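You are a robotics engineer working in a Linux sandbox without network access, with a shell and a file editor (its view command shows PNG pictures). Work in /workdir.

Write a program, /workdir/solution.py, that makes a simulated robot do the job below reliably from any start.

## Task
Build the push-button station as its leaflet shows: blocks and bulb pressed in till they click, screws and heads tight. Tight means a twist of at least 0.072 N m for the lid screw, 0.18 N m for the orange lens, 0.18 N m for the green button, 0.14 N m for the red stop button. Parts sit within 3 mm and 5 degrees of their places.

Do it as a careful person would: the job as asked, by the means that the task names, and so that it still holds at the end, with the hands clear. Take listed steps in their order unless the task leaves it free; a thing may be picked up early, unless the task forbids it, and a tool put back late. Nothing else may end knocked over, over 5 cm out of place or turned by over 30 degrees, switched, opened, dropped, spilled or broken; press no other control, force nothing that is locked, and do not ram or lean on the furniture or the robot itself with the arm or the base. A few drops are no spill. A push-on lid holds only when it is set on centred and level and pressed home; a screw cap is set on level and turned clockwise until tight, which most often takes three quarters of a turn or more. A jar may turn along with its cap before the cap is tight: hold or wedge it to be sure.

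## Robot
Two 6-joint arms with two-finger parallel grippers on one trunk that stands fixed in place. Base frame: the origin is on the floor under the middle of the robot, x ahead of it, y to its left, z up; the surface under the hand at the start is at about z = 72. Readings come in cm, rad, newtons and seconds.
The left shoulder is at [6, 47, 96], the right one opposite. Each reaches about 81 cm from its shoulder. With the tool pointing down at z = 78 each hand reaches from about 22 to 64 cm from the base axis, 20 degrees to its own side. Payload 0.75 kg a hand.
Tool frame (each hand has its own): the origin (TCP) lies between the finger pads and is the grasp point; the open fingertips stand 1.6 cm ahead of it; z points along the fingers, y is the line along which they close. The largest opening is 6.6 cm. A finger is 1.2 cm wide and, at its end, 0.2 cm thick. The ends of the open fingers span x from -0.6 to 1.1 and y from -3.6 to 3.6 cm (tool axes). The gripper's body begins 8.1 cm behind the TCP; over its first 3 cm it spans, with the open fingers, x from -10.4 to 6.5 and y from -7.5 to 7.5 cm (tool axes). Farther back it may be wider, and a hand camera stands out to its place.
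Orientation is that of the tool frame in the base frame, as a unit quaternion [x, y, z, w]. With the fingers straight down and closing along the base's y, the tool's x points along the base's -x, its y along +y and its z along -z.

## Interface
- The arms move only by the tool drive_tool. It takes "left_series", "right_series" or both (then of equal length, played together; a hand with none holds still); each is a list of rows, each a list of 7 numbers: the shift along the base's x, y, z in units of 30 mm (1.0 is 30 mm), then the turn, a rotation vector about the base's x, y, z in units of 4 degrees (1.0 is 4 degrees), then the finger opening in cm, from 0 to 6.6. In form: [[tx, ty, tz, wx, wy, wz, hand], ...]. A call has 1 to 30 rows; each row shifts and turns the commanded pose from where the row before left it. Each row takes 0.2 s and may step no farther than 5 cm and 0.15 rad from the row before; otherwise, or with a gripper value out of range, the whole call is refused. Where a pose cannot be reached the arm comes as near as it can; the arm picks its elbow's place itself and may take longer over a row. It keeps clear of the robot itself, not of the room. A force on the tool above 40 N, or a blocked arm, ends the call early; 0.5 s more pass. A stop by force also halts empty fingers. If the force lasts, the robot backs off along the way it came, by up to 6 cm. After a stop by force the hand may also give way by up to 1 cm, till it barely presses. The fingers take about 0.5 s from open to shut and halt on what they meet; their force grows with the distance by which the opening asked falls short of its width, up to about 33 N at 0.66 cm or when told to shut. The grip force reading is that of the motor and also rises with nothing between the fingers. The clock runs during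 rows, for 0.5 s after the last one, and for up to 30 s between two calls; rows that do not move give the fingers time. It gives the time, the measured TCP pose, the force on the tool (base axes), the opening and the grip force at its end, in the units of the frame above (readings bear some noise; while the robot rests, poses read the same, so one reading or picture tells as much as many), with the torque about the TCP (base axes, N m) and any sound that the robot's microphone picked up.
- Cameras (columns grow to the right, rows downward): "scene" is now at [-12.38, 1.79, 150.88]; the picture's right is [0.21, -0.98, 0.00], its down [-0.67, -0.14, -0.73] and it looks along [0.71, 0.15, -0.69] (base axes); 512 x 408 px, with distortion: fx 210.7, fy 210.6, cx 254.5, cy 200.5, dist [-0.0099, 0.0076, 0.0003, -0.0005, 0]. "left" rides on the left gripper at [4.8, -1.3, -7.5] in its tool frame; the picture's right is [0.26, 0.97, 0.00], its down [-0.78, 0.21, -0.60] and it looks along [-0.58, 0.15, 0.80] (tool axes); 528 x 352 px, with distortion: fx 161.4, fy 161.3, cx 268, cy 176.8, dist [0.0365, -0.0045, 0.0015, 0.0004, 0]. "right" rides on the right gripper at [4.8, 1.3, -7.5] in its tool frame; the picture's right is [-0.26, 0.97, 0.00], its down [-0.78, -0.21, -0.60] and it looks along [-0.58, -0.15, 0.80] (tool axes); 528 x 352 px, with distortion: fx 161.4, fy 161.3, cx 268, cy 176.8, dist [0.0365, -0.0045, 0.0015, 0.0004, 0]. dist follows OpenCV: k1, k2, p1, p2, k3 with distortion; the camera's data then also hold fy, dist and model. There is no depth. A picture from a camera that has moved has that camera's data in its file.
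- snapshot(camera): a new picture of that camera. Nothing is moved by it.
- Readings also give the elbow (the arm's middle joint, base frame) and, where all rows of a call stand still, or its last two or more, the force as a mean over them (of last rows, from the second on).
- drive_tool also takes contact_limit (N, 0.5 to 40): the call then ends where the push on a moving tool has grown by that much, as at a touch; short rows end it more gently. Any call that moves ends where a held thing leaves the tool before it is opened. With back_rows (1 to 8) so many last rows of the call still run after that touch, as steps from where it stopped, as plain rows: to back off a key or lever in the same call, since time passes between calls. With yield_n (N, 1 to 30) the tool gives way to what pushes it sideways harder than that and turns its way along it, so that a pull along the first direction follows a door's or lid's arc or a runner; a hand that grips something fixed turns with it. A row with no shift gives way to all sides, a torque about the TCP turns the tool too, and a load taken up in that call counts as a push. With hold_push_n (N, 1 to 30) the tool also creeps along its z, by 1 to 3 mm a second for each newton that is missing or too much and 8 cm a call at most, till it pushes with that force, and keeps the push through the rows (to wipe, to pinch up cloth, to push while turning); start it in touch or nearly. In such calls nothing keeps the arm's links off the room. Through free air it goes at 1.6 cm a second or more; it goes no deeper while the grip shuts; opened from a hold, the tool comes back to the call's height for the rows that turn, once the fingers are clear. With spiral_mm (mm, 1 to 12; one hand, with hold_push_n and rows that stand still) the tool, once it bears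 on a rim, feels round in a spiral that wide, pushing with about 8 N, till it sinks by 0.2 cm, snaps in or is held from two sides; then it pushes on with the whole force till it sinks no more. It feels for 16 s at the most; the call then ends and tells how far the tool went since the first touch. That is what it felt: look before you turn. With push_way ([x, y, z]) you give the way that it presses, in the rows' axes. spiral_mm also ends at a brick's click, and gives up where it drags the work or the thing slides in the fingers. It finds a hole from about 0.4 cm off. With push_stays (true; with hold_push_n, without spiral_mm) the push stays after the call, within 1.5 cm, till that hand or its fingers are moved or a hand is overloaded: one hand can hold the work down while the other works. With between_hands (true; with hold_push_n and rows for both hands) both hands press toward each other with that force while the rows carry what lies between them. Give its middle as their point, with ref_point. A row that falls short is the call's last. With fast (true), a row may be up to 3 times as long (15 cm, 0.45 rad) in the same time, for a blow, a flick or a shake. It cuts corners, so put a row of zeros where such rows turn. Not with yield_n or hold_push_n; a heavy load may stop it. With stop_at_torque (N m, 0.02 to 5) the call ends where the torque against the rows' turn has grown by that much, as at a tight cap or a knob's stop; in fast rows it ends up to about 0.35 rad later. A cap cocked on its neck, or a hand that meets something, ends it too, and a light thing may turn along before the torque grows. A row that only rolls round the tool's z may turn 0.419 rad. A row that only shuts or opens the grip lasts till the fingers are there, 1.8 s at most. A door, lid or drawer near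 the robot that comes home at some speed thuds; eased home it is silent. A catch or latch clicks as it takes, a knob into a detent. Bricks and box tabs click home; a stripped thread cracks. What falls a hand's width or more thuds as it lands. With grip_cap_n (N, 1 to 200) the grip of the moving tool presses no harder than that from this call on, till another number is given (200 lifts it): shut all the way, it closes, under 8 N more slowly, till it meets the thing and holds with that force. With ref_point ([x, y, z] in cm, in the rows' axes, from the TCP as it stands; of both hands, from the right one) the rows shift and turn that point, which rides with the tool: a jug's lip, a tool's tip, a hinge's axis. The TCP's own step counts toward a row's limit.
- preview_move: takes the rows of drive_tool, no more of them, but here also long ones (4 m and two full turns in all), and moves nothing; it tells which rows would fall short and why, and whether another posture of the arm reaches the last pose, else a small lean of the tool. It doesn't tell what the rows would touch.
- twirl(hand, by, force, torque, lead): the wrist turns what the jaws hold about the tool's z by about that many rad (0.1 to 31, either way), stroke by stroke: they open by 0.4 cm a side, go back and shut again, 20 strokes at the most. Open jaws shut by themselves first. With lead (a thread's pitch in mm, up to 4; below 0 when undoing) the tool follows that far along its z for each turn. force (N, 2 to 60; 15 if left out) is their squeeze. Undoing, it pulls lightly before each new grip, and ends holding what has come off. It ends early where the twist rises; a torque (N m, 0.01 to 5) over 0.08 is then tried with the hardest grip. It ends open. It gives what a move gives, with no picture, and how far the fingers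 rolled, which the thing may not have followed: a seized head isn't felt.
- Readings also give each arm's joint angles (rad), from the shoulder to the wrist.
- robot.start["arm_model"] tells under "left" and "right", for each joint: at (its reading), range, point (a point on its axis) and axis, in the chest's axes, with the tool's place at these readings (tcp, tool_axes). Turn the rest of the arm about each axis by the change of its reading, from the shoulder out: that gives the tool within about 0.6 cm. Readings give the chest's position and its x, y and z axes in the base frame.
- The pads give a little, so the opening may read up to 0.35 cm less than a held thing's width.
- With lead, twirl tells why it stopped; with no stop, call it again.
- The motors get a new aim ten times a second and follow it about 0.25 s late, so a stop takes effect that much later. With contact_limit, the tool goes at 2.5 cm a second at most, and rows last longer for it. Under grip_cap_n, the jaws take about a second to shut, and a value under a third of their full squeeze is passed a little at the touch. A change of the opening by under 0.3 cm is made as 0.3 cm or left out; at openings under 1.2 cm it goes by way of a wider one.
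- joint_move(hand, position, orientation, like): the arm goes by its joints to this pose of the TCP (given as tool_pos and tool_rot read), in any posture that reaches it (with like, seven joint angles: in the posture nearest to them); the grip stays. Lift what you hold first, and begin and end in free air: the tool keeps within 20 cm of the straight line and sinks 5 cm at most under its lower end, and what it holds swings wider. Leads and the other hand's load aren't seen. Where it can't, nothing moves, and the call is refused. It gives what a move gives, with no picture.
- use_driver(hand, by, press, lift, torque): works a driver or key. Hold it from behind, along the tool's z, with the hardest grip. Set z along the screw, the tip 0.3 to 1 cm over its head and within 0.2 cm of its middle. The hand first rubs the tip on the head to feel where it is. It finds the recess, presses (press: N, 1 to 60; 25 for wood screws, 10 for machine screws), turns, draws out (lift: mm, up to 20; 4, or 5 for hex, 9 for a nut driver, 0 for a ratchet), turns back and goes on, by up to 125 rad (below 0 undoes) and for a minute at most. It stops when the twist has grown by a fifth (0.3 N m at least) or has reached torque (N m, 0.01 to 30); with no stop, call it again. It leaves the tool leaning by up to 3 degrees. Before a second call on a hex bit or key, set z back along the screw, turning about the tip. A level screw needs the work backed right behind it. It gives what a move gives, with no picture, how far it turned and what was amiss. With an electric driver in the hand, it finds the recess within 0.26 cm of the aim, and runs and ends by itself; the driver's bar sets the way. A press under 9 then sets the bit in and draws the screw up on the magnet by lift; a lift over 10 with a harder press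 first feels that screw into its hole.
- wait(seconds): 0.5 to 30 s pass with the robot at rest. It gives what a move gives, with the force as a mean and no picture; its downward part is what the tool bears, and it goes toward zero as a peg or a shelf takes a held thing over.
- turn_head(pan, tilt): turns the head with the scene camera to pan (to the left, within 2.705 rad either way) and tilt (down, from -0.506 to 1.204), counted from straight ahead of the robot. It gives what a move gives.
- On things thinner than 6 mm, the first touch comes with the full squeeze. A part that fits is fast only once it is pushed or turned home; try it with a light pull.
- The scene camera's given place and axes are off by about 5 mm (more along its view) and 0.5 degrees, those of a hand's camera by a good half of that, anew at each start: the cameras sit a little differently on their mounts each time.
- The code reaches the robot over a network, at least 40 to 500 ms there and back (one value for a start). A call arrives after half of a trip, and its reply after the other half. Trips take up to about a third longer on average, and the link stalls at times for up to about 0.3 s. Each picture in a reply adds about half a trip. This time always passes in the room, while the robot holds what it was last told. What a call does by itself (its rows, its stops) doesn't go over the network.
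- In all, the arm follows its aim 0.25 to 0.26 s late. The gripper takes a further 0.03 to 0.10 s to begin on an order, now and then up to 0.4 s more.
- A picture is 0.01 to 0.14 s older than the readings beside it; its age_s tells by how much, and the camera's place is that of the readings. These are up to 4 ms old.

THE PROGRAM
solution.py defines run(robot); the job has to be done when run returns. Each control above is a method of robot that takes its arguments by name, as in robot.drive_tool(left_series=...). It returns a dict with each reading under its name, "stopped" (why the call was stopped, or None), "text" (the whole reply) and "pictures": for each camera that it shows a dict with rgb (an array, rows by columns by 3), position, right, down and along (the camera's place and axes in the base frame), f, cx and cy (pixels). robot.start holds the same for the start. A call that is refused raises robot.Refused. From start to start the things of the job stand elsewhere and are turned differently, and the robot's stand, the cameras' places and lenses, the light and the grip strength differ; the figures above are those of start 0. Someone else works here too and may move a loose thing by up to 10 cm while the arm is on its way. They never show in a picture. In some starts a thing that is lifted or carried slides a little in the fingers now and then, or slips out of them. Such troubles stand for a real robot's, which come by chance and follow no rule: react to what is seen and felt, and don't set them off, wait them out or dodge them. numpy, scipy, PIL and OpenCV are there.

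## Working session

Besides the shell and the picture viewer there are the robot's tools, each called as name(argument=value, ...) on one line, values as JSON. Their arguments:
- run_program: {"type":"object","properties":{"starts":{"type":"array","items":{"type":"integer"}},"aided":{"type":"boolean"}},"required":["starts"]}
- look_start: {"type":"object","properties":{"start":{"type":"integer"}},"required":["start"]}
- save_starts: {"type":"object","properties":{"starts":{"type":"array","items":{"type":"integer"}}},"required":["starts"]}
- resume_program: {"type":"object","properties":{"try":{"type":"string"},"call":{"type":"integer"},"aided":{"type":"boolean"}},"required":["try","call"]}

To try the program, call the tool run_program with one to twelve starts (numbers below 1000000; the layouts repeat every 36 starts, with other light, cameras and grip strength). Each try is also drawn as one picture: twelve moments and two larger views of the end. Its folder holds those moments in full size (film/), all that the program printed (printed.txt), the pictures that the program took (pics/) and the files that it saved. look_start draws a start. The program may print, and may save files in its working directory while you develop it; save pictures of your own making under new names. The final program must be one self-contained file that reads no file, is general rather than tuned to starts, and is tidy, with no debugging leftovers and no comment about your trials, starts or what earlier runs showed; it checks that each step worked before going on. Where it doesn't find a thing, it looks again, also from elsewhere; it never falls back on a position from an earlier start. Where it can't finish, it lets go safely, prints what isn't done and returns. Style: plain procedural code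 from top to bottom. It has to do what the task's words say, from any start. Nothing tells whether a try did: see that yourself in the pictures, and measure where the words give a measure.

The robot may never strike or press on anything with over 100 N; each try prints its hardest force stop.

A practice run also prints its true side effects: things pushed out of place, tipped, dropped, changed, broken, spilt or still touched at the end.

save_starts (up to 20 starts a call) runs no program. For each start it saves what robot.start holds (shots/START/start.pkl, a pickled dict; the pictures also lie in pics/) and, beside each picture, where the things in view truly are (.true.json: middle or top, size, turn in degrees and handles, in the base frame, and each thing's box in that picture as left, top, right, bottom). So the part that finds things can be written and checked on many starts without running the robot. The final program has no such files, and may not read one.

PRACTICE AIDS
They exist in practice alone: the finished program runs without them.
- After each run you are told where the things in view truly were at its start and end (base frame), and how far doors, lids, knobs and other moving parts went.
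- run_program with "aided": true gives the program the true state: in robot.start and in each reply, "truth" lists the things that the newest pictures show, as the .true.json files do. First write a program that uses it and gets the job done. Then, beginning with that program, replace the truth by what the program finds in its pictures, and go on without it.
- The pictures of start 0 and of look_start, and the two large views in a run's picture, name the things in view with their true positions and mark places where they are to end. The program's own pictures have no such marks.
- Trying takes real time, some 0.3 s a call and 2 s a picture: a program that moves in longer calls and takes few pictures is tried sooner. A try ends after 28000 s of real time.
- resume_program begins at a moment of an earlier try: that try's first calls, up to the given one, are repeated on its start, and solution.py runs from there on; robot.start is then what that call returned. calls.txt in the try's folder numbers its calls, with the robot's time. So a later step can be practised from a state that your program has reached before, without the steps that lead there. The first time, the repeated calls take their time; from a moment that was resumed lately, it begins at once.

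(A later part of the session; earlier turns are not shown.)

```bash
cd /workdir && cat src/60_finding.py src/87_station.py
```

```text
# ---------------------------------------------------------------- finding loose parts
# A colour is log(red / green), log(blue / green) and log(brightness), each taken against the board's wood
# in the same light; then the spread of these three.

COLOURS = {"wood": (0, 0, -0.05, 0.04, 0.06, 0.35), "mat": (-0.24, 0.3, -0.06, 0.05, 0.06, 0.13),
           "white": (-0.2, 0.31, 0.35, 0.05, 0.06, 0.2), "black": (-0.19, 0.3, -0.95, 0.07, 0.09, 0.3),
           "red": (0.85, 0.22, -0.8, 0.22, 0.1, 0.5), "green": (-0.9, -0.18, 0.1, 0.2, 0.15, 0.5),
           "orange": (0.36, -0.5, -0.2, 0.08, 0.3, 0.5), "yellow": (0, -0.85, 0.1, 0.05, 0.3, 0.5),
           "cream": (-0.13, -0.05, 0.15, 0.035, 0.06, 0.3)}
CONFUSED = [{"steel", "white"}, {"steel", "black"}, {"cream", "white"}, {"cream", "yellow"}, {"orange", "red"}]
PATCH, OUTLINE = 72, 44
POSSIBLE, LIKELY, SURE = 0.18, 0.28, 0.42


def on_bench(cell, points):
    local = apply(inverse(cell["poses"]["board"]), points)
    return (local[..., 0] > -19) & (local[..., 0] < 30) & (np.abs(local[..., 1] - 2) < 53)


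def tints(cell, view):
    """For each colour, how likely each pixel of a view is to show it (0 to 255)."""
    if "tints" in view:
        return view["tints"]
    red, green, blue = np.log(cv2.GaussianBlur(view["rgb"].astype(np.float32), (0, 0), 0.6) + 10).transpose(2, 0, 1)
    features = np.array([red - green, blue - green, green])
    coarse = features[:, 2::4, 2::4].copy()
    ground = on_level(view, np.indices(coarse.shape[1:]).reshape(2, -1).T[:, ::-1] * 4 + 2, BOARD_TOP)
    local = np.abs(apply(inverse(cell["poses"]["board"]), ground)).reshape(*coarse.shape[1:], 3)
    on_board = (local < (16.2, 36.7, 1)).all(-1)
    covered, on_case = (hidden(view["camera"][:3, 3], ground, solids, 0).reshape(on_board.shape)
                        for solids in (view["solids"] + solids_about(cell, [*PARTS, "case"]), solids_of(cell, "case")))
    bare = on_bench(cell, ground).reshape(on_board.shape) & ~covered & ~on_case
    coarse[:2, ~on_board] -= np.float32(COLOURS["mat"][:2])[:, None]
    cast = np.median(coarse[:2, bare | (bare.sum() < 100)], axis=1)[:, None, None]
    weight = np.float32(bare & (np.abs(coarse[:2] - cast).sum(0) < 0.15)) + 1e-4
    for _ in range(2):
        shade = cv2.GaussianBlur(coarse[2] * weight, (0, 0), 4) / cv2.GaussianBlur(weight, (0, 0), 4)
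        weight /= 1 + ((coarse[2] - shade) / 0.12) ** 2
    features[:2] -= cast
    features[2] -= cv2.resize(shade, green.shape[::-1])
    odds = {}
    for colour, numbers in COLOURS.items():
        mean, spread = np.float32(numbers).reshape(2, 3, 1, 1)
        odds[colour] = (1 + (((features - mean) / spread) ** 2).sum(0) / 6) ** -5 / np.sqrt(spread.prod())
    odds["mat"] *= cv2.resize(np.float32(1.01 - on_board), green.shape[::-1])
    total = sum(odds.values())
    odds["steel"] = odds["white"] + odds["black"]
    view["tints"] = {colour: np.uint8(255 * (1.5 * part / total - 0.3).clip(0, 1)) for colour, part in odds.items()}
    view["tints"]["open"] = cv2.resize(cv2.erode(np.uint8(255 * ~covered), None), green.shape[::-1])
    return view["tints"]


def clear_views(views, spot, others, count):
    """The nearest views that have a free sight of a spot."""
    probes = spot + 1.2 * np.array([X, -X, Y, -Y, 0.5 * Z])
    rated = []
    for view in views:
        eye = view["camera"][:3, 3]
        seen = (in_picture(view, *project(view, probes)) & ~hidden(eye, probes, view["solids"] + others)).mean()
        if seen > 0.5:
            rated.append((np.linalg.norm(eye - spot) / seen ** 2, view))
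    return [view for _, view in sorted(rated, key=lambda entry: entry[0])[:count]]


def backdrop(cell, name):
    """The known solids in two lists: those that could be taken for a part by their colour, and the others."""
    own, similar, distinct = PARTS[name]["colour"], list(DECK["solids"]), []
    for other in cell["poses"].keys() - {name}:
        for k, solid in enumerate(solids_of(cell, other)):
            colour = own
            if other in PARTS:
                colour = PARTS[other]["colour"] if PARTS[other]["paint"][k][1] else "steel"
            elif other == "case":
                colour = "black" if k else "white"
            (similar if colour == own or {colour, own} in CONFUSED else distinct).append(solid)
    return similar, distinct


def telling(cell, view, part, points, solids, margin):
    """At which points a part would stand out in a view against its backdrop, and at which against the bare bench."""
    eye = view["camera"][:3, 3]
    ground = eye + (points - eye) * ((BOARD_TOP + 0.02 + margin - eye[2]) / np.minimum(points[:, 2:] - eye[2], -0.1))
    similar, distinct = (first_hit(eye, ground, group, -margin) for group in (view["solids"] + solids[0], solids[1]))
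    gap = np.linalg.norm(points - eye, axis=1) - distinct * np.linalg.norm(ground - eye, axis=1)
    clear = on_bench(cell, ground) & (similar >= distinct) & ((distinct == 1) | (gap < 0.7 * part["radius"]))
    return clear, clear & (distinct == 1)


def patch_of(cell, view, part, spot, solids):
    """The part's colours in a view, on a square that faces the camera around a spot."""
    eye = view["camera"][:3, 3]
    along = unit(spot - eye)
    right = unit(np.cross(view["camera"][:3, 1], along))
    axes, step = np.array([right, np.cross(along, right), along]), part["radius"] / 17
    points = spot + (np.indices((PATCH, PATCH)).reshape(2, -1).T[:, ::-1] - PATCH / 2) * step @ axes[:2]
    pixels, depth = project(view, points.reshape(PATCH, PATCH, 3))
    known, bare = (mask.reshape(PATCH, PATCH) & in_picture(view, pixels, depth, 1)
                   for mask in telling(cell, view, part, points, solids, 0))
    own, grey = (sample(tints(cell, view)[colour], pixels) * mask / np.float32(255)
                 for colour, mask in ((part["colour"], known), ("steel", bare)))
    layers = np.dstack([np.maximum(own, 0.35 * grey), np.maximum(grey, 0.35 * own), known - own])
    return {"eye": eye, "axes": axes, "spot": spot, "scale": np.linalg.norm(spot - eye) / step, "layers": layers,
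            "coloured": own.sum()}


def in_patch(patch, points):
    local = (points - patch["eye"]) @ patch["axes"].T
    return local[..., :2] / local[..., 2:] * patch["scale"]


def silhouettes(patch, part, poses):
    """For each pose, where a patch would show the part's colour, and where its other materials."""
    drawn = np.zeros((len(poses), OUTLINE, OUTLINE, 2), np.float32)
    placed = [apply(poses, corners) for corners, _ in part["paint"]]
    polygons = [np.int32((0.97 * in_patch(patch, corners) + OUTLINE / 2) * 16) for corners in placed]
    for k, order in enumerate(np.argsort([-corners.mean(1) @ patch["axes"][2] for corners in placed], axis=0).T):
        for j in order:
            cv2.fillConvexPoly(drawn[k], cv2.convexHull(polygons[j][k]), (1, 0) if part["paint"][j][1] else (0, 1), shift=4)
    return drawn


def overlap(patches, part, poses, shifts):
    """How well the part's outline covers its colours (0 to 1), at each pose moved by each shift."""
    common, either = 0, 30
    for patch in patches:
        corners = np.rint(in_patch(patch, patch["spot"] + shifts) + (PATCH - OUTLINE) / 2).clip(0, PATCH - OUTLINE)
        windows = np.array([patch["layers"][y:y + OUTLINE, x:x + OUTLINE] for x, y in corners.astype(int)])
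        drawn = silhouettes(patch, part, poses)
        common += np.tensordot(drawn, windows[..., :2], ((1, 2, 3),) * 2)
        either += np.tensordot(drawn[..., 0] + drawn[..., 1], windows[..., 2], ((1, 2),) * 2) + patch["coloured"]
    return common / either


def upright(up):
    """The least rotation that turns a direction upward."""
    return rot(unit(np.cross(up, Z) + 1e-9 * Y) * acos(np.clip(up[2], -1, 1)))


def resting(part, R, spot, level):
    """The pose of a part that is turned by R, with its middle over a spot and its lowest point at a level."""
    x, y = spot[:2] - (R @ part["middle"])[:2]
    return pose(R, (x, y, level - (part["corners"] @ R[2]).min()))


def turned_up(part, ups):
    """Rotations that bring each of a part's directions upward, in all the turns in which it looks different."""
    return [rot_z(2 * pi * k / 24) @ upright(up) for up in ups for k in range(24 // part["turns"] if abs(up[2]) > 0.999 else 24)]


def ways_to_lie(cell, part, spot):
    """Poses in which a part may lie near a spot: on the board, on the mat or across the step between them."""
    board = cell["poses"]["board"]
    local = apply(inverse(board), spot)[:2]
    beyond = np.abs(local) - (16.5, 37)
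    edge = np.cross(Z, board[:3, beyond.argmax()]) * np.sign(local[beyond.argmax()])
    grounds = [(0, BOARD_TOP)] * int(beyond.max() < 1.5) + [(0, TABLE)] * int(beyond.max() > 0)
    grounds += [(radians(14), TABLE), (radians(28), TABLE)] * int(-1 < beyond.max() < 3)
    return [resting(part, rot(tilt * edge) @ R, spot, level) for tilt, level in grounds for R in turned_up(part, part["rests"])]


def ways_to_lodge(part, heights, spot, effort):
    """Poses in which a part may have lodged on what stands at a spot or, with more effort, lean on what stands beside it."""
    ground = height_at(heights, spot + np.c_[circle(0, 0, 1, 12), np.zeros(12)] * [[[0.5]], [[min(part["radius"], 3)]]])
    if ground[0].max() < BOARD_TOP + 0.3 and (effort == 1 or np.ptp(ground) < 0.3):
        return []
    ups = unit([up for up in product(range(-effort, effort + 1), repeat=3)
                if np.gcd.reduce(up) == 1 and (part["turns"] < ROUND or up[0] >= 0 == up[1])])
    poses = np.array([resting(part, R, spot, BOARD_TOP) for R in turned_up(part, ups)])
    poses[:, 2, 3] -= clearance(heights, poses, part["shape"]["edges"][::3, :3])
    return list(poses)


def screw_hole(cell, name, spot):
    """The hole of the screws' holder that lies at a spot, if the part is a screw."""
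    holes = apply(cell["poses"]["board"], SCREW_HOLES)
    return next((hole for hole in holes if name in SCREWS and np.linalg.norm((hole - spot)[:2]) < 1), None)


def in_sight(views, part, T, others):
    """1 if most of a part at T would be seen in one of the views, less if it would be hidden or inside other things."""
    points = apply(T, part["shape"]["edges"][::5, :3])
    return min(1.3 * max(1 - hidden(view["camera"][:3, 3], points, others, 0.2).mean() for view in views), 1)


def steel_darkened(cell, view):
    """A view in which steel stands out against wood of the same brightness."""
    steel = cv2.GaussianBlur(tints(cell, view)["steel"].astype(np.float32) / 255, (0, 0), 0.8)
    return {**view, "tone": view["tone"] * (1 - 0.7 * steel[..., None])}


def recognise(cell, views, name, spot, effort=1):
    """The pose near a spot that best fits a part, and its score (0 to 1). With more effort, more poses are tried."""
    part, others, hole = PARTS[name], solids_about(cell, [name]), screw_hole(cell, name, spot)
    views = clear_views(views, spot if hole is None else hole, others, 3)
    if not views:
        return None, 0
    if hole is not None:
        starts = [standing(*hole[:2] + aside, BOARD_TOP) for aside in product((-0.4, 0, 0.4), repeat=2)]
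        return best_fit([fit(views, SCREW, T, near_pose(T, (0.2, 0.2, 0.05), 0.5), (5, 3, 2), others) for T in starts])[:2]
    solids, heights = backdrop(cell, name), relief(cell, [name])["fine"]
    patches, hollows = [patch_of(cell, view, part, spot, solids) for view in views], cv2.erode(heights, np.ones((7, 7)))
    if name in SCREWS:
        views = [steel_darkened(cell, view) for view in views]

    def refined(T):
        level = (part["rests"] @ T[2, :3]).max() > 0.999
        for height_sd, tilt_sd, belief in [(0.04, 0.3, 1)] * int(level) + [(0.3, 8, 0.88 if level else 0.95)]:
            prior = near_pose(T, (*[0.2 + part["radius"] / 20] * 2, height_sd), (tilt_sd, tilt_sd, 8))
            T, found, _ = fit(views, part["shape"], T, prior, (int(3 + part["radius"]), 4, 2, 2), others)
            belief *= in_sight(views, part, T, others) * (0.85 if name in PLATES and T[2, 2] < 0 else 1)
            belief *= np.clip(1.35 + clearance(hollows, T, part["corners"]), 0.75, 1)
            yield T, belief * overlap(patches, part, T[None], np.zeros((1, 3)))[0, 0] ** 0.6 * found

    lodged = ways_to_lodge(part, heights, spot, effort)
    poses = ways_to_lie(cell, part, spot) + lodged + [T for other, T in cell["poses"].items() if other == name and lodged]
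    shifts = np.array(list(product(range(-7, 8), range(-7, 8), range(-4 * effort * bool(lodged), 1, 4)))) * part["radius"] / 10
    scores = overlap(patches, part, np.array(poses), shifts)
    starts = []
    for k in np.argsort(-scores.max(1))[:60 * effort ** 3]:
        fresh = all(np.linalg.norm(difference(poses[k], other)[3:]) > 0.4 for other in starts)
        if fresh and len(starts) < (10 if lodged else 4) * effort ** 2 and scores[k].max() > max(0.25, scores.max() - 0.1 * effort):
            starts.append(shift(shifts[scores[k].argmax()]) @ poses[k])
    starts += [T @ shift(k * part["radius"] / 12 * Z) for T in starts[:effort - 1] for k in (-2, -1, 1, 2)]
    return best_fit([(None, 0)] + [result for T in starts for result in refined(T)])


def likely_spots(cell, views, name, count):
    """The spots of the bench at which the views agree most on a part's colour."""
    part, solids = PARTS[name], backdrop(cell, name)
    grid = np.stack(np.meshgrid(np.arange(-18.5, 29, 0.5), np.arange(-50, 55, 0.5), [0], indexing="ij"), -1)[:, :, 0]
    points = apply(cell["poses"]["board"], grid)
    heights = relief(cell, ["leaflet", *(PARTS.keys() - cell["fitted"].keys())])["fine"]
    points[..., 2] = cv2.blur(height_at(heights, points), (3, 3)) + part["lying height"]
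    votes, weights = 0, 0.3
    for view in views:
        pixels, depth = project(view, points)
        weight = (25 / np.linalg.norm(points - view["camera"][:3, 3], axis=-1).clip(22)) ** 3
        weight *= in_picture(view, pixels, depth) * sample(tints(cell, view)["open"], pixels) / 255
        vote = weight * sample(tints(cell, view)[part["colour"]], pixels) / 255
        vote[vote > 0.01] *= telling(cell, view, part, points[vote > 0.01], solids, 0.25)[0]
        votes, weights = votes + vote, weights + weight
    size = 0.6 * np.ptp(part["corners"][:, :2], axis=0).mean()
    agreement = cv2.GaussianBlur(votes / weights, (0, 0), size) - 1.5 * cv2.GaussianBlur(votes / weights, (0, 0), 2.5 * size)
    spots, high = [], BOARD_TOP + part["lying height"] + 1
    for _ in range(count):
        spots.append(points.reshape(-1, 3)[agreement.argmax()])
        agreement[np.linalg.norm((points - spots[-1])[..., :2], axis=-1) < max(3, size)] = -1
        if sum(spot[2] > high for spot in spots) == count // 2:
            agreement[points[..., 2] > high] = -1
    return spots


def note_part(cell, views, name, T):
    """Keeps the pose of a part. The lid's ends are alike but for its ribs."""
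    if name == "lid":
        T = max((T, T @ pose(rot_z(pi))), key=lambda turned: edges_found(views, join(RIBS, {**LID, "edges": LID["edges"][:0]}), turned))
    cell["poses"][name] = T


def search(cell, views):
    """Looks all over the views for the parts that are still loose. Keeps, as leads, other spots where each might be."""
    loose = [name for name in PARTS if name not in cell["fitted"] and name not in cell["done"]]
    for name in loose:
        cell["poses"].pop(name, None)
    for name in sorted(loose, key=lambda name: (name in PLATES, -PARTS[name]["radius"])):
        taken = [middle_of(cell, other) for other in loose if other in cell["poses"]]
        usual = [apply(cell["poses"]["board"], spot) for spot in USUAL_SPOTS.get(name, [])]
        finds = []
        for spot in usual + likely_spots(cell, views, name, 7):
            if all(np.linalg.norm((spot - other)[:2]) > 1.8 for other in taken) and all(find[1] < SURE for find in finds):
                finds.append((*recognise(cell, views, name, spot), spot))
        finds.sort(key=lambda find: -find[1])
        if finds and finds[0][1] > POSSIBLE:
            note_part(cell, views, name, finds[0][0])
            finds = [find for find in finds[1:] if find[1] > POSSIBLE]
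        cell["leads"][name] = [spot for _, _, spot in finds[:3]]


def middle_of(cell, name):
    return apply(cell["poses"][name], PARTS[name]["middle"])


def nearest_arm(cell, spot):
    return cell["arms"]["left" if spot[1] > 0 else "right"]


def inspect(cell, name, spot):
    """Takes a close look for a part at a spot. Returns its pose, the score and the pictures."""
    arm = nearest_arm(cell, spot)
    views = look_from(cell, arm, close_poses(cell, arm, spot, [name]))
    T, score = recognise(cell, views, name, spot)
    if score < SURE + 0.08:
        T, score = best_fit([(T, score), recognise(cell, views, name, spot, 2)])
    if name in SCREWS and np.linalg.norm((apply(cell["poses"]["case"], PARTS[name]["place"]) - spot)[:2]) < 2:
        in_lid = fit_near_place(cell, views, name, shift(PARTS[name]["place"]))
        T, score = in_lid if in_lid[1] > max(score, LIKELY) else (T, score)
    debug("inspect", cell, views[1], PARTS[name]["shape"], shift(spot) if T is None else T, name, score, spot, dump=views)
    return T, score, views


def locate(cell, name):
    """Measures where a loose part lies. If it is not where it was, the whole bench is searched anew."""
    for enough in (LIKELY, POSSIBLE):
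        if enough == POSSIBLE:
            search(cell, survey(cell))
        best = (None, 0, [])
        for spot in ([middle_of(cell, name)] if name in cell["poses"] else []) + cell["leads"].pop(name, []):
            if best[1] < SURE:
                best = best_fit([best, inspect(cell, name, spot)])
        if best[1] > enough:
            return note_part(cell, best[2], name, best[0])
    raise Setback(f"the {name} was not found")
# ---------------------------------------------------------------- moving the station

HAUL_LEAD = np.array([2.5, 2.5, 0, 0, 0, 0.2])


def lane(start, end, margin):
    """The room that the case sweeps as it slides between two poses."""
    corners = filler((-5.5 - margin, 5.5 + margin), (-11.5 - margin, 11.5 + margin), (-1, 3))["solids"][0][0]
    return hull(np.vstack([apply(start, corners), apply(end, corners)]))


def within(shape, points):
    return any(((points @ planes[:, :3].T + planes[:, 3]).max(1) < 0).any() for _, planes in shape["solids"])


def in_the_way(cell):
    swept = moved(join(*cell["lanes"]), cell["poses"]["board"])
    return [name for name, T in cell["poses"].items() if name in KIT and name not in cell["fitted"]
            and screw_hole(cell, name, T[:3, 3]) is None and within(swept, apply(T, PARTS[name]["corners"]))]


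def plan_route(cell):
    """The case's poses on the board on its way round the screws' holder, to where the right hand can stand upright over it."""
    board = cell["poses"]["board"]
    stops = [shift((-8.3, y, 0)) for y in range(-1, -25, -1)]
    near = [T for T in stops if np.linalg.norm((apply(board @ T, SCREW_SPAN * Y) - shoulder("right"))[:2]) < 53]
    return {"home": inverse(board) @ cell["poses"]["case"], "corner": stops[0], "berth": (near or stops[-1:])[0]}


def clear_route(cell):
    """Puts aside the parts that lie on the case's way."""
    search(cell, survey(cell))
    route = cell["route"] = plan_route(cell)
    cell["lanes"] = [lane(route["corner"], route[end], 2) for end in ("home", "berth")]
    debug("berth", cell, route["berth"][:3, 3], in_the_way(cell))
    for name in in_the_way(cell):
        locate(cell, name)
        if name in in_the_way(cell):
            put_aside(cell, name)
    cell["lanes"] = []


def haul(cell, arm, goal):
    """Slides what the hand grips in short stretches, first into line with its goal, and keeps it from straying."""
    start, command, lead = tool_pose(arm), np.zeros(6), np.zeros(6)
    way = difference(goal, start) * (HAUL_LEAD > 0)
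    axis = max(np.c_[cell["poses"]["board"][:3, :2].T, np.zeros((2, 3))], key=lambda axis: abs(axis @ way))
    for left in [*np.linspace(axis @ way, 0, int(abs(axis @ way) / 1.5) + 2)[1:], 0, 0, 0]:
        wanted = way - left * axis
        before, command = command, wanted + lead
        follow(cell, arm, [readings_for(arm, nudge(start, step)) for step in np.linspace(before, command, 5)[1:]], push=4 * Z)
        miss = difference(nudge(start, wanted), tool_pose(arm))
        lead = np.clip(lead + 0.7 * miss, -HAUL_LEAD, HAUL_LEAD)
        debug("slide", cell, left, miss, lead, arm["force"], tool_pose(arm)[2, 3] - goal[2, 3])
        if left == 0 and hypot(*miss[:2]) < 0.5:
            return


def slide_case(cell, stop):
    """Takes the case by one end and slides it to a stop of its route."""
    start, goal, grips = cell["poses"]["case"], cell["poses"]["board"] @ cell["route"][stop], grips_of(STATION)
    way = difference(goal, start)
    if hypot(*way[:2]) < 1.5 and abs(way[5]) < radians(6):
        return
    path = np.array([nudge(start, share * way) for share in np.linspace(0, 1, 5)])
    room = relief(cell, ["case", *cell["fitted"]])
    outward = np.where(grips[0][:, 1, 3] * grips[0][:, 1, 2] < -1, grips[2], np.inf)
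    costs = np.array([holding_costs(arm, room, path, grips).mean(0) + outward for arm in cell["arms"].values()])
    if not np.isfinite(costs.min()):
        raise Setback("the case is out of reach")
    hand, best = np.unravel_index(costs.argmin(), costs.shape)
    arm, hold = list(cell["arms"].values())[hand], grips[0][best]
    make_way(cell, arm)
    travel(cell, arm, start @ hold @ shift(-7 * Z), 6.6)
    start = sight_station(cell, photograph(cell, arm))
    T = start @ hold
    align(cell, arm, T @ shift(-5 * Z), TIPS, 0.1, -T[:3, 2])
    lower(cell, arm, TIPS, apply(T, TIPS), -T[:3, 2], 0.8)
    grip(cell, arm)
    debug("casegrip", cell, arm["hand"], costs.min(), arm["gap"], T[:3, 2], difference(tool_pose(arm), T))
    if abs(arm["gap"] - 5.8) > 0.35 or tool_pose(arm)[2, 3] > T[2, 3] + 0.7:
        raise Setback("the case was not gripped")
    hold = inverse(start) @ tool_pose(arm)
    haul(cell, arm, goal @ hold)
    relax(cell, arm)
    T = tool_pose(arm)
    move_station(cell, T @ inverse(hold))
    set_fingers(cell, arm, 6.6, 3)
    shift_command(cell, arm, [-k * T[:3, 2] for k in range(1, 8)])
    view, board = photograph(cell, arm), cell["poses"]["board"]
    starts, others = [shift(k * unit(way[:3])) @ board for k in (0, 0.5, 1)], solids_about(cell, ["board"])
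    fits = [fit([view], BOARD, T, lying_near(T, 0.5, 1), (6, 3, 2), others) for T in starts]
    cell["poses"]["board"] = levelled(best_fit(fits)[0], BOARD_TOP)
    off = difference(sight_station(cell, view), goal)
    debug("slid", cell, off, difference(cell["poses"]["board"], board))
    if hypot(*off[:2]) > 1.8 or abs(off[5]) > radians(8):
        raise Setback("the case did not slide to its place")
```

```bash
cd /workdir && cat src/50_survey.py; cat dev/devrun.py | head -150; cat dev/t.sh dev/w.sh dev/s.sh
```

```text
# ---------------------------------------------------------------- survey and calibration

def pointing(hand, place, tilt, swing=0.0, roll=0.0):
    """A tool pose whose fingers lean by tilt, away from the shoulder and then swung aside (degrees)."""
    x, y = (np.asarray(place) - shoulder(hand))[:2]
    swing = radians(swing) * SIDE[hand]
    return pose(rot_z(atan2(y, x) + swing) @ rot_y(-radians(tilt)) @ DOWN @ rot_z(swing + radians(roll) * SIDE[hand]), place)


def viewpoint(cell, arm, spot, ahead, tilt=0.0, swing=0.0, roll=0.0):
    """A tool pose that points at a spot from a distance; it leans or stands back as far as reach and room ask."""
    room, cloud = relief(cell)["wide"], np.vstack([finger_points(6.6), BODY_POINTS])
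    for _ in range(60):
        T = pointing(arm["hand"], spot, tilt, swing, roll) @ shift(-ahead * Z)
        q = readings_for(arm, T)
        if q[2] < 0.6 or q[1] > 1.15:
            tilt, swing, ahead = min(tilt + 3, 50), 0.9 * swing, ahead + (tilt == 50)
        elif q[4] < 0.35:
            tilt -= 3
        elif clearance(room, T, cloud) < 1.5:
            ahead += 1
        else:
            break
    return T


def park(cell, arm):
    T = pointing(arm["hand"], (38, 46 * SIDE[arm["hand"]], 100), 10)
    if np.linalg.norm(difference(T, tool_pose(arm))[:3]) > 6:
        travel(cell, arm, T)


def other_arm(cell, arm):
    return next(other for other in cell["arms"].values() if other is not arm)


def make_way(cell, arm):
    park(cell, other_arm(cell, arm))


def find_case(view):
    """Roughly where a view from the head shows the case's grey base amid the board's wood."""
    xs, ys = np.meshgrid(np.arange(15, 85, 0.5), np.arange(-45, 45, 0.5), indexing="ij")
    ground = sample(view["rgb"].astype(np.float32), project(view, np.stack([xs, ys, 0 * xs + 74.5], -1))[0]) + 8
    warmth = np.log(ground[..., 0] / ground[..., 2])
    wood = np.where(warmth > np.median(warmth[warmth > 0.3]) + 0.35, 0.25, warmth.clip(0.15, 0.5))
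    guesses = []
    for yaw in np.radians(np.arange(-30, 31, 10)):
        grid = np.abs(np.stack(np.meshgrid(*[np.arange(-16, 16.1, 0.5)] * 2, indexing="ij"), -1) @ rot_z(yaw)[:2, :2])
        inside, around = (grid < (5.5, 11.5)).all(-1), (grid < (8, 14.5)).all(-1)
        around &= ~inside
        score = cv2.filter2D(wood, -1, (around / around.sum() - inside / inside.sum()).astype(np.float32))
        guesses.append((score.max(), standing(xs.flat[score.argmax()], ys.flat[score.argmax()], BOARD_TOP, yaw)))
    return max(guesses, key=lambda guess: guess[0])[1]


def find_leaflet(view, board):
    """Roughly where a view from the head shows the bright leaflet behind the board."""
    edges = LEAFLET["edges"][::2]
    inward = unit(np.cross(edges[:, 6:9], edges[:, 3:6]))
    poses = np.array([board @ standing(x, y, TABLE - BOARD_TOP, radians(yaw))
                      for x, y, yaw in product(range(18, 38), range(-26, 27), range(-24, 25, 4))])
    brightness = view["rgb"].min(2).astype(np.float32)
    inside, outside = (sample(brightness, project(view, apply(poses, edges[:, :3] + k * inward))[0]) for k in (0.8, -0.8))
    return poses[(inside - outside).clip(-30, 60).mean(1).argmax()]


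def find_station(cell):
    """Rough places of the case, the board and the leaflet, from the head's camera."""
    poses = cell["poses"]
    for tilt in (0.9, 1.05, 0.75):
        take_readings(cell, cell["robot"].turn_head(pan=0.0, tilt=tilt))
        view = view_of(cell["robot"].snapshot(camera="scene")["pictures"]["scene"])
        guesses = [find_case(view)] + [poses[name] for name in poses if name == "case"]
        case, case_found, _ = best_fit([fit([view], station_shape(cell), T, lying_near(T, 1, 5), (4, 3, 2)) for T in guesses])
        guesses = [case @ shift(-4 * X)]
        guesses += [poses["board"] @ shift((x, y, 0)) for x, y in product((-3, 0, 3), range(-12, 13, 3)) if "board" in poses]
        board, board_found, _ = best_fit([fit([view], BOARD, T, lying_near(T, 2, 5), (8, 4, 2)) for T in guesses])
        if case_found > 0.3 and board_found > 0.3:
            poses.update(board=levelled(board, BOARD_TOP), leaflet=find_leaflet(view, board))
            move_station(cell, case)
            return
    raise Setback("the case was not found")


def lying_near(T, shift_sd, turn_sd):
    return near_pose(T, (shift_sd, shift_sd, 0.01), (0.05, 0.05, turn_sd))


def survey_poses(cell, arm):
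    """Poses from which a hand sees its side of the bench."""
    side, board = SIDE[arm["hand"]], cell["poses"]["board"]
    stops = [(-12, 38, 20, 0, 0, 0), (2, 40, 20, 0, 0, 60), (15, 35, 20, 10, 0, -20), (15, 20, 19, 10, 0, -30),
             (13, 4, 19, 20, 0, -40), (0, 20, 19, 0, 0, 40), (-13, 20, 19, 0, 0, -30), (-13, 2, 19, 0, 0, -50)]
    return [viewpoint(cell, arm, apply(board, (x, y * side, 0)), *rest) for x, y, *rest in stops]


def calibration_poses(cell, arm):
    """Poses from which a hand sees the case, with its wrist bent and rolled in many ways."""
    side, case = SIDE[arm["hand"]], cell["poses"]["case"]
    stops = [(-7, -4, 11, 35, -60, -60), (-7, 8, 9, 0, 0, -150), (3, 7, 10, 35, 70, -70), (5, -4, 10, 40, 0, 0),
             (-1, 1, 10, 20, 0, 80), (-12, 14, 10, -20, 0, 150)]
    return [viewpoint(cell, arm, apply(case, (x, y * side, 4)), *rest) for x, y, *rest in stops]


def close_poses(cell, arm, spot, without=()):
    """Poses from which a hand sees a spot from near by and from three sides, as free from other things as can be."""
    others, choices = solids_about(cell, without), []
    for turn in (0, 45, -45, 90, -90):
        poses = [viewpoint(cell, arm, spot, 6, tilt, swing - turn, turn - swing) for tilt, swing in ((15, 70), (0, 0), (15, -70))]
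        eyes = [(T @ MOUNT[arm["hand"]])[:3, 3] for T in poses]
        choices.append((sum(hidden(eye, spot + np.array([X, -X, Y, -Y]) + 0.6 * Z, others).sum() for eye in eyes), poses))
        if not choices[-1][0]:
            break
    return min(choices, key=lambda choice: choice[0])[1]


def look_from(cell, arm, poses):
    make_way(cell, arm)
    views = []
    for T in poses:
        travel(cell, arm, T, 6.6)
        views.append(photograph(cell, arm))
    return views


def camera_offset(hand, views):
    """How the camera sits on its mount, from the outline of the open fingers in the mean of several pictures."""
    view = {**views[0], "tone": np.mean([v["tone"] for v in views], axis=0), "camera": MOUNT[hand], "solids": []}
    outline = moved({**fingers(view["gap"]), "solids": []}, inverse(MOUNT[hand]))
    starts = [shift((x, y, z)) @ MOUNT[hand] for x in (-0.3, 0.3) for y in (-0.3, 0.3) for z in (-0.7, 0, 0.7)]
    fits = [fit([view], outline, T, near_pose(MOUNT[hand], 0.5, 0.2), (24, 12, 5, 2)) for T in starts]
    T = best_fit(fits)[0]
    return difference(MOUNT[hand] @ inverse(T) @ MOUNT[hand], MOUNT[hand])


def locate_camera(view, scene):
    """The pose of a camera that may be some degrees off, from the edges of the scene; and the share found."""
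    camera = view["camera"]
    seen = moved(scene, inverse(camera))
    turns = [(0, 0, 0), (1, 1, 1), (1, -1, -1), (-1, 1, -1), (-1, -1, 1)]
    fits = [fit([view], seen, camera @ pose(rot(0.04 * np.array(turn))), near_pose(camera, 1, 5), (14, 8, 4, 2))
            for turn in turns]
    T, found, _ = best_fit(fits)
    return camera @ inverse(T) @ camera, found


def camera_slopes(view, errors):
    """How the camera of a view is nudged by each of its arm's errors."""
    here = camera_at(view["hand"], errors, view["q"])
    return np.stack([difference(camera_at(view["hand"], errors + 1e-5 * axis, view["q"]), here) / 1e-5
                     for axis in np.eye(17)], axis=1)


def calibrate(cell, arm, views):
    """Finds an arm's errors from its pictures of the board and the case."""
    hand, poses = arm["hand"], cell["poses"]
    expected, spread = np.r_[np.zeros(11), camera_offset(hand, views)], np.r_[ERROR_SPREAD[:11], [1e-4] * 6]
    scene = join(moved(BOARD, poses["board"]), moved(station_shape(cell), poses["case"]))
    located = [(view, *locate_camera(place_view(view, expected), scene)) for view in views]
    trust = 1 / np.r_[[0.15] * 3, [0.006] * 3]
    slopes = np.array([camera_slopes(view, expected) * trust[:, None] for view in views])
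    misses = np.array([difference(camera, view["camera"]) * trust for view, camera, _ in located])
    weights = quality = np.array([found ** 4 for _, _, found in located]) / 0.6 ** 4
    for _ in range(8):
        normal = np.einsum("n,nij,nik->jk", weights, slopes, slopes) + np.diag(spread ** -2.0)
        change = np.linalg.solve(normal, np.einsum("n,nij,ni->j", weights, slopes, misses))
        weights = quality / (1 + ((misses - slopes @ change) ** 2).mean(1))
    arm["errors"] = expected + change


def adjust_together(cell, views):
    """Refines both arms' errors and the places of board and case on all edges. Returns the lesser share found."""
    spread = np.r_[ERROR_SPREAD[:11], ERROR_SPREAD[:11], [0.7, 0.7, 0.03] * 2]
    columns = {"left": slice(0, 11), "right": slice(11, 22), "board": slice(22, 25), "case": slice(25, 28)}
    arms, poses, shapes = cell["arms"], cell["poses"], {"board": BOARD, "case": station_shape(cell)}
    for reach in (5, 3, 2, 2):
        evidence = []
        for view in views:
            errors = arms[view["hand"]]["errors"]
            by_errors = camera_slopes(place_view(view, errors), errors)[:, :11]
            for name, shape in shapes.items():
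                slopes, *rest = edge_evidence(view, shape, poses[name], reach)
                lever = np.cross(poses[name][:3, 3] - view["camera"][:3, 3], slopes[:, :3])
                wide = np.zeros((len(slopes), len(spread)))
                wide[:, columns[view["hand"]]] = -np.c_[slopes[:, :3], slopes[:, 3:] + lever] @ by_errors
                wide[:, columns[name]] = slopes[:, [0, 1, 5]]
                evidence.append((wide, *rest))
        known = np.r_[arms["left"]["errors"][:11], arms["right"]["errors"][:11], np.zeros(6)] / spread
        step = best_step(evidence, 3 * known, np.diag(3 / spread), reach)[0]
        for hand, arm in arms.items():
            arm["errors"][:11] += step[columns[hand]]
        for name in shapes:
            poses[name] = nudge(poses[name], np.insert(step[columns[name]], 2, [0, 0, 0]))
    move_station(cell, poses["case"])
    for view in views:
        place_view(view, arms[view["hand"]]["errors"])
    return min(edges_found(views, shape, poses[name]) for name, shape in shapes.items())


def survey(cell):
    """Looks over the whole bench with both hands, to calibrate them and to place the station. Returns the pictures."""
    arms, poses = cell["arms"].values(), cell["poses"]
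    for arm in arms:
        park(cell, arm)
    for afresh, enough in (("case" not in poses, 0.58), (True, 0.52), (True, 0.4)):
        if afresh:
            find_station(cell)
        views = []
        for arm in arms:
            own = look_from(cell, arm, survey_poses(cell, arm) + calibration_poses(cell, arm))
            if afresh:
                calibrate(cell, arm, own)
            park(cell, arm)
            views += own
        found = adjust_together(cell, views)
        debug("survey", cell, found, dump=views)
        if found > enough:
            poses["leaflet"] = fit(views, LEAFLET, poses["leaflet"], lying_near(poses["leaflet"], 1, 3), (12, 6, 3))[0]
            return views
    raise Setback("the arms could not be calibrated")
"dev harness: logs calls, keeps views"
import base
from base import *
T0=os.times().elapsed
class Spy:
    def __init__(s,robot,n=0): s._r=robot; s.Refused=robot.Refused; s.start=robot.start; s.truth={}; s.f=open('trace.txt','w'); s.n=n; s.clock=0; s.note(robot.start); s.last=robot.start
    def note(s,r):
        for t in r.get('truth',[]): s.truth[t['name']+(str(round(t['centre'][1])) if t['name']=='lid screw' else '')]=t
        s.clock=r.get('clock',s.clock)
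    def __getattr__(s,name):
        def call(**kw):
            s.n+=1
            try: r=getattr(s._r,name)(**kw)
            except s.Refused as e: s.log('REFUSED',name,e); raise
            s.note(r); s.last=r
            notes=[l for l in r['text'].split('\n') if l and not l.startswith(('clock','left_','right_','chest','head pan','left joints','right joints','taken','truth'))]
            if notes or r.get('stopped'): s.log('NOTE',name,r.get('stopped'),notes)
            return r
        return call
    def log(s,*a): print(f'[{s.n} {s.clock:.0f}s]',*[round(float(x),3) if isinstance(x,(float,np.floating)) else x for x in a],file=s.f,flush=True)
def slim(v): return {k:x for k,x in v.items() if k not in('tone','tints','open')}
def debug(tag,cell,*a,dump=None,spy=None):
    r=cell['robot']
    if spy and 'truth' in r.start:
        r.snapshot(camera=spy['hand']); spot=cell['poses'][a[0]][:3,3]
        a=(*a,[(t['centre'][2],t['yaw']-r.truth['station case']['yaw']) for t in r.last['truth'] if np.linalg.norm((t['centre']-spot)[:2])<2.5 and t['name'][-4:]==a[0][-4:]])
    if a and isinstance(a[0],dict) and 'rgb' in a[0]:
        os.makedirs('dbg',exist_ok=True); v,sh,T=a[:3]; a=a[3:]
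        px=project(v,apply(T,sh['edges'][:,:3]))[0].clip(0,(528,352)); c=(px.min(0)+px.max(0))/2; h=int(np.ptp(px,axis=0).max()/2+14)
        im=draw(v,[(sh,T)],sc=max(1,round(200/h)),crop=(c,h)); im=cv2.resize(im,(360,360),interpolation=cv2.INTER_AREA)
        cv2.putText(im,f'{r.n} {tag}',(4,14),0,0.5,(0,255,255),1); cv2.imwrite(f'dbg/{r.n:04d}_{tag}.png',im)
        pickle.dump((slim(v),T),open(f'dbg/{r.n:04d}_{tag}.pkl','wb'))
    if dump: os.makedirs('dbg',exist_ok=True); pickle.dump(([slim(v) for v in dump],{k:v for k,v in cell.items() if k!='robot'},a,r.truth),open(f'dbg/{r.n:04d}_{tag}_all.pkl','wb'))
    r.log(tag,*a)
base.debug=debug
def checkpoint(cell,tag=''):
    r=cell['robot']; os.makedirs('ck',exist_ok=True); pickle.dump({k:v for k,v in cell.items() if k!='robot'},open(f'ck/{r.n}.pkl','wb')); r.log('CHECKPOINT',tag,'cpu %.0f real %.0f'%(time.process_time(),os.times().elapsed-T0))
base.checkpoint=checkpoint
def begin(robot,ck=None):
    if robot.start['clock']>0:
        start=os.getcwd().split('_')[-1]; best=None
        for f in sorted(glob.glob(f'/workdir/runs/*_{start}/ck/*.pkl')):
            run=os.path.dirname(os.path.dirname(f)); n=int(os.path.basename(f)[:-4])
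            if not os.path.exists(run+'/calls.txt'): continue
            t=[float(l.split()[1]) for l in open(run+'/calls.txt') if l.split()[0]==str(n)]
            if t and (best is None or abs(t[0]-robot.start['clock'])<=best[0]): best=(abs(t[0]-robot.start['clock']),f,n)
        cell=pickle.load(open(best[1],'rb')); cell['robot']=Spy(robot,best[2]); cell['robot'].log('RESUMED',best); return cell
    return new_cell(Spy(robot))
def whole(robot,steps=None,upto=None,tries=3,step=None,goon=None):
    cell=begin(robot)
    if step is not None: cell['step']=step
    steps=steps or list_steps(); cell.setdefault('step',0); base.print=lambda *a:None
    while cell['step']<len(steps[:upto]):
        w,*a=steps[cell['step']]; checkpoint(cell,w)
        if not attempt(cell,*a,tries=tries): 
            print('FAILED',w); debug('FAILED',cell,w)
            later=[k for k,s in enumerate(steps) if s[0]==goon and k>cell['step']]
            if not later: break
            attempt(cell,free_hands); cell['step']=later[0]-1
        cell['step']+=1
    attempt(cell,stand_clear,tries=2); checkpoint(cell,'end'); return cell
def start_no(): return int(os.getcwd().split('start')[-1].split('_')[0])
def inject(names,share=0.5):
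    "opens the fingers part way through the first travel with each of these parts"
    names=list(names); real=base.travel
    def travel(cell,arm,T,opening=None):
        if arm['holds'] in names:
            names.remove(arm['holds']); S=tool_pose(arm); real(cell,arm,nudge(S,share*difference(T,S)))
            gap=arm['gap']; set_fingers(cell,arm,gap+1.5,3); set_fingers(cell,arm,0,3); debug('INJECTED',cell,arm['holds'],held_pose(arm)[:3,3])
            raise Setback('injected drop')
        real(cell,arm,T,opening)
    base.travel=travel
def midway(robot,lost=True):
    "a resume between checkpoints"
    cell=begin(robot); take_readings(cell,robot.start); cell['lost']=lost
    for arm in cell['arms'].values(): arm.update(aim=arm['q'].copy(),synced=False,opening=arm['gap'])
    globals()['begin']=lambda r:cell
    return cell
#!/bin/bash
# t.sh run [pattern] [width]
grep -E "${2:-.}" /workdir/runs/$1/trace.txt | grep -vE "None \[.stops so far[^,]*, the hardest at [0-9]+ N.\]$" | sed -E "s/; the commanded pose is now the measured one//g; s/stopped in row [0-9]+ \((left|right) hand\)://g; s/ +/ /g; s/\[ /[/g; s/ \]/]/g; s/([ [-])0\./\1./g; s/, ' it sank.*//; s/NOTE drive_tool (None )?//" | cut -c1-${3:-170}
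#!/bin/bash
# w.sh run lo hi [exclude] [width]
echo "== $1"; /workdir/dev/t.sh $1 . ${5:-130} | awk -F'[[ ]' -v a=$2 -v b=$3 '$2>=a && $2<=b' | grep -vE "\] (${4:-station|hover|aligned|gripped})" | sed -E 's/ [0-9]+s\]/]/'
#!/bin/bash
for d in /workdir/runs/$1_*; do r=$(basename $d); echo "== $r: $(/workdir/dev/t.sh $r "INJECTED|SETBACK|FAILED" 100 | grep -v "injected drop" | sed -E 's/ [0-9]+s\]/]/; s/SETBACK the //' | paste -sd';' | cut -c1-900)"; done
```

```bash
cd /workdir && dev/w.sh 050_start82 295 345; dev/w.sh 050_start83 260 300; for s in 72 73 75 78 79 80; do dev/t.sh 050_start$s "settled|press|felt|heard" 110 | awk '/settled bulb/{f=1} f{print; n++} n>7{exit}' | sed -E 's/ [0-9]+s\]/]/' | paste -sd';'; done
```

```text
== 050_start82
[295] hand .438 [-.019 -.009 -.054 .006 .003 .005] 1.08
[298] hand .569 [-.078 .002 .045 -.004 -.009 -.003] 1.08
[300] hand .556 [. .001 . . .002 .] 1.08
[306] lower -.072 [.06 .046 .922 .015 -.014 -.003] [-5.1 -4.3 6.5]
[307] ['the right tool went since the first touch: [-.55, -.26, -.25]']
[307] felt [-.452 -.216 .72 .027 -.027 -.025] [1.1 .15 4.37]
[311] hand .563 [-.054 -.012 .031 -.006 -.064 -.006] 1.08
[313] hand .529 [-.003 .003 .011 -.004 .007 -.003] 1.08
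[319] lower -.036 [.037 .081 .886 .006 -.003 .004] [-1.9 -5.4 5.7]
[320] ['the right tool went since the first touch: [-.19, -.32, -.37]']
[320] felt [-.115 -.205 .536 .027 -.011 -.023] [.61 -.55 4.43]
[324] hand .59 [.006 .011 -.013 -.009 -.019 -.008] 1.08
[324] settled bulb [.049 -.103 .538 .016 -.038 -.024] [.6 1.4 6.4]
[325] press 8 [43.801 -1.208 76.92] [-.6 1.2 15.8]
[326] press 12 [43.795 -1.216 76.877] [.6 1.7 18.1]
[327] press 16 [43.78 -1.263 76.724] [1.9 2.4 18.5]
[328] press 20 [43.78 -1.291 76.567] [2.7 3.5 22.8]
[329] press 24 [43.825 -1.336 76.228] [4.1 4.4 22.9]
[330] press 28 [43.807 -1.336 76.227] [4.1 5.5 25.1]
[331] press 32 [43.8 -1.336 76.217] [1.8 3.3 29.4]
[332] press 36 [43.791 -1.355 76.215] [3.1 4.8 31.2]
[333] press 40 [43.791 -1.355 76.215] [2.6 4.6 35.]
[334] SETBACK the bulb did not click
[336] hand .511 [.515 -.017 -.329 -.001 .079 -.001] 1.08
== 050_start83
[265] grip 1.07 1.18 [.094 -.007 .017 -.002 .002 .002]
[267] hand .478 [-.032 -.027 .055 .001 .014 -.001] 1.07
[270] hand .513 [.016 .015 -.064 -. -.059 .001] 1.07
[272] hand .489 [.012 .007 -.014 .004 .005 -.005] 1.07
[278] lower .068 [.092 -.131 .782 -.013 -.01 .003] [-5.7 5. 8.2]
[279] ['the left tool went since the first touch: [-.25, .23, -.29]']
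[279] felt [-.162 .072 .523 -.032 -.024 -.001] [-.22 -.57 4.58]
[283] hand .536 [-.004 .015 -.064 -.009 -.009 .01] 1.06
[283] settled bulb [-.048 .049 .553 -.04 -.036 -.001] [3. -1.9 2.4]
[284] press 8 [50.323 4.579 77.006] [2.8 -3.4 9.8]
[285] press 12 [50.315 4.584 77.004] [3.6 -3.3 12.]
[286] press 16 [50.354 4.6 76.913] [4.4 -4.7 14.6]
[287] press 20 [50.352 4.681 76.76] [4.9 -3.1 18.8]
[288] press 24 [50.347 4.716 76.709] [4.6 -4.6 18.8]
[289] press 28 [50.336 4.762 76.59] [6.7 -5.5 21.1]
[290] press 32 [50.333 4.885 76.19] [7.9 -6.7 25.4]
[291] press 36 [50.301 4.897 76.179] [7.2 -6.3 27.2]
[292] press 40 [50.294 4.895 76.178] [7.7 -5.9 28.]
[293] SETBACK the bulb did not click
[295] hand .469 [-.331 -.049 -.293 .011 .294 -.021] 1.06
[459] settled bulb [-.001 .036 .578 -.083 -.036 .007] [-4.1 3.2 3.2];[460] press 8 [50.605 4.478 76.939] [-3.5 3.5 10.5];[461] press 12 [50.617 4.488 76.866] [-2.5 1.3 13.4];[462] press 16 [50.643 4.486 76.745] [-.6 .5 15.8];[463] ['heard: snap'];[463] press 20 [50.628 4.475 76.38] [1.2 -1.6 16.9];[510] settled lid [.042 .002 .057 -.006 .002 -.001] [-1.7 .4 1.];[1022] pressed [-.242 -.126 -.178] [-.7 -1. 15.3]
[310] settled bulb [.061 -.022 .547 -.015 -.002 -.013] [-7.5 7.6 10.7];[311] ['heard: snap'];[311] press 8 [45.454 -.089 76.44] [-5. 3.6 16.1];[352] settled lid [.018 .052 .071 -.002 -.002 -.003] [.2 -3.2 4.4];[956] pressed [-.053 .042 -.378] [-1. -.1 13.4];[980] pressed [.087 -.017 .074] [.5 -.1 13.];[1120] settled black plate [-.046 -.021 .069 .011 .003 .008] [-.3 -.8 2.];[1165] settled white plate [.024 .045 .417 .027 -.091 .001] [-1.3 4.3 4.2]
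[308] settled bulb [.038 .036 .504 -.011 .002 -.032] [-3.9 .8 7.3];[309] press 8 [50.522 9.783 76.814] [-2.9 2. 15.3];[310] ['heard: snap'];[310] press 12 [50.486 9.812 76.481] [-3.7 -.5 15.7];[350] settled lid [-.03 .142 .062 -.02 .003 -.009] [1.8 -1.7 4.1];[905] pressed [.034 -.066 -.421] [-.7 .2 15.3];[928] pressed [.019 -.164 -.33] [-1.9 -2.1 11.];[1179] settled black plate [-.003 .008 .092 .009 -.007 .003] [-.6 -1.1 5.3]
[368] settled bulb [.024 .057 .578 -.022 -.042 .01] [-2.8 2.3 2.];[369] press 8 [49.074 4.877 76.946] [-3.8 3.7 10.9];[370] press 12 [49.069 4.84 76.833] [-.6 .8 12.];[371] press 16 [49.092 4.857 76.664] [1.3 .7 15.3];[372] press 20 [49.1 4.871 76.63] [.9 -.6 18.2];[373] ['heard: snap'];[373] press 24 [49.081 4.863 76.22] [2.8 -3.4 17.8];[422] settled lid [.25 -.084 .015 .015 -.006 -.006] [-2.7 -.1 5.8]
[298] settled bulb [-.028 -.026 .511 -.108 -.04 .007] [-.3 3.3 9.];[299] press 8 [44.979 9.668 76.845] [. .2 17.1];[300] press 12 [44.997 9.667 76.667] [1. -1.1 17.6];[301] ['heard: snap'];[301] press 16 [44.98 9.653 76.454] [3.9 -4.1 19.6];[340] settled lid [.014 .02 .061 -.003 -.001 -.005] [-.7 .3 1.1];[840] pressed [.024 -.113 -.423] [-.4 -.6 12.5];[861] pressed [.034 .01 -.378] [-.8 1. 10.8]
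[305] settled bulb [.014 .026 .581 .002 .003 .021] [-1.6 3.9 8.6];[306] press 8 [44.873 9.716 76.847] [-2.6 4.6 16.5];[307] press 12 [44.89 9.728 76.789] [-3.2 4.4 19.7];[308] ['heard: snap'];[308] press 16 [44.835 9.725 76.393] [-3.9 4. 20.8];[344] settled lid [-.027 .054 .046 -.001 -.005 -.001] [-.4 .3 1.1];[866] pressed [-.04 -.124 -.438] [-.6 -1.2 15.3];[888] pressed [-.092 -.213 -.162] [.2 .1 11.]
```

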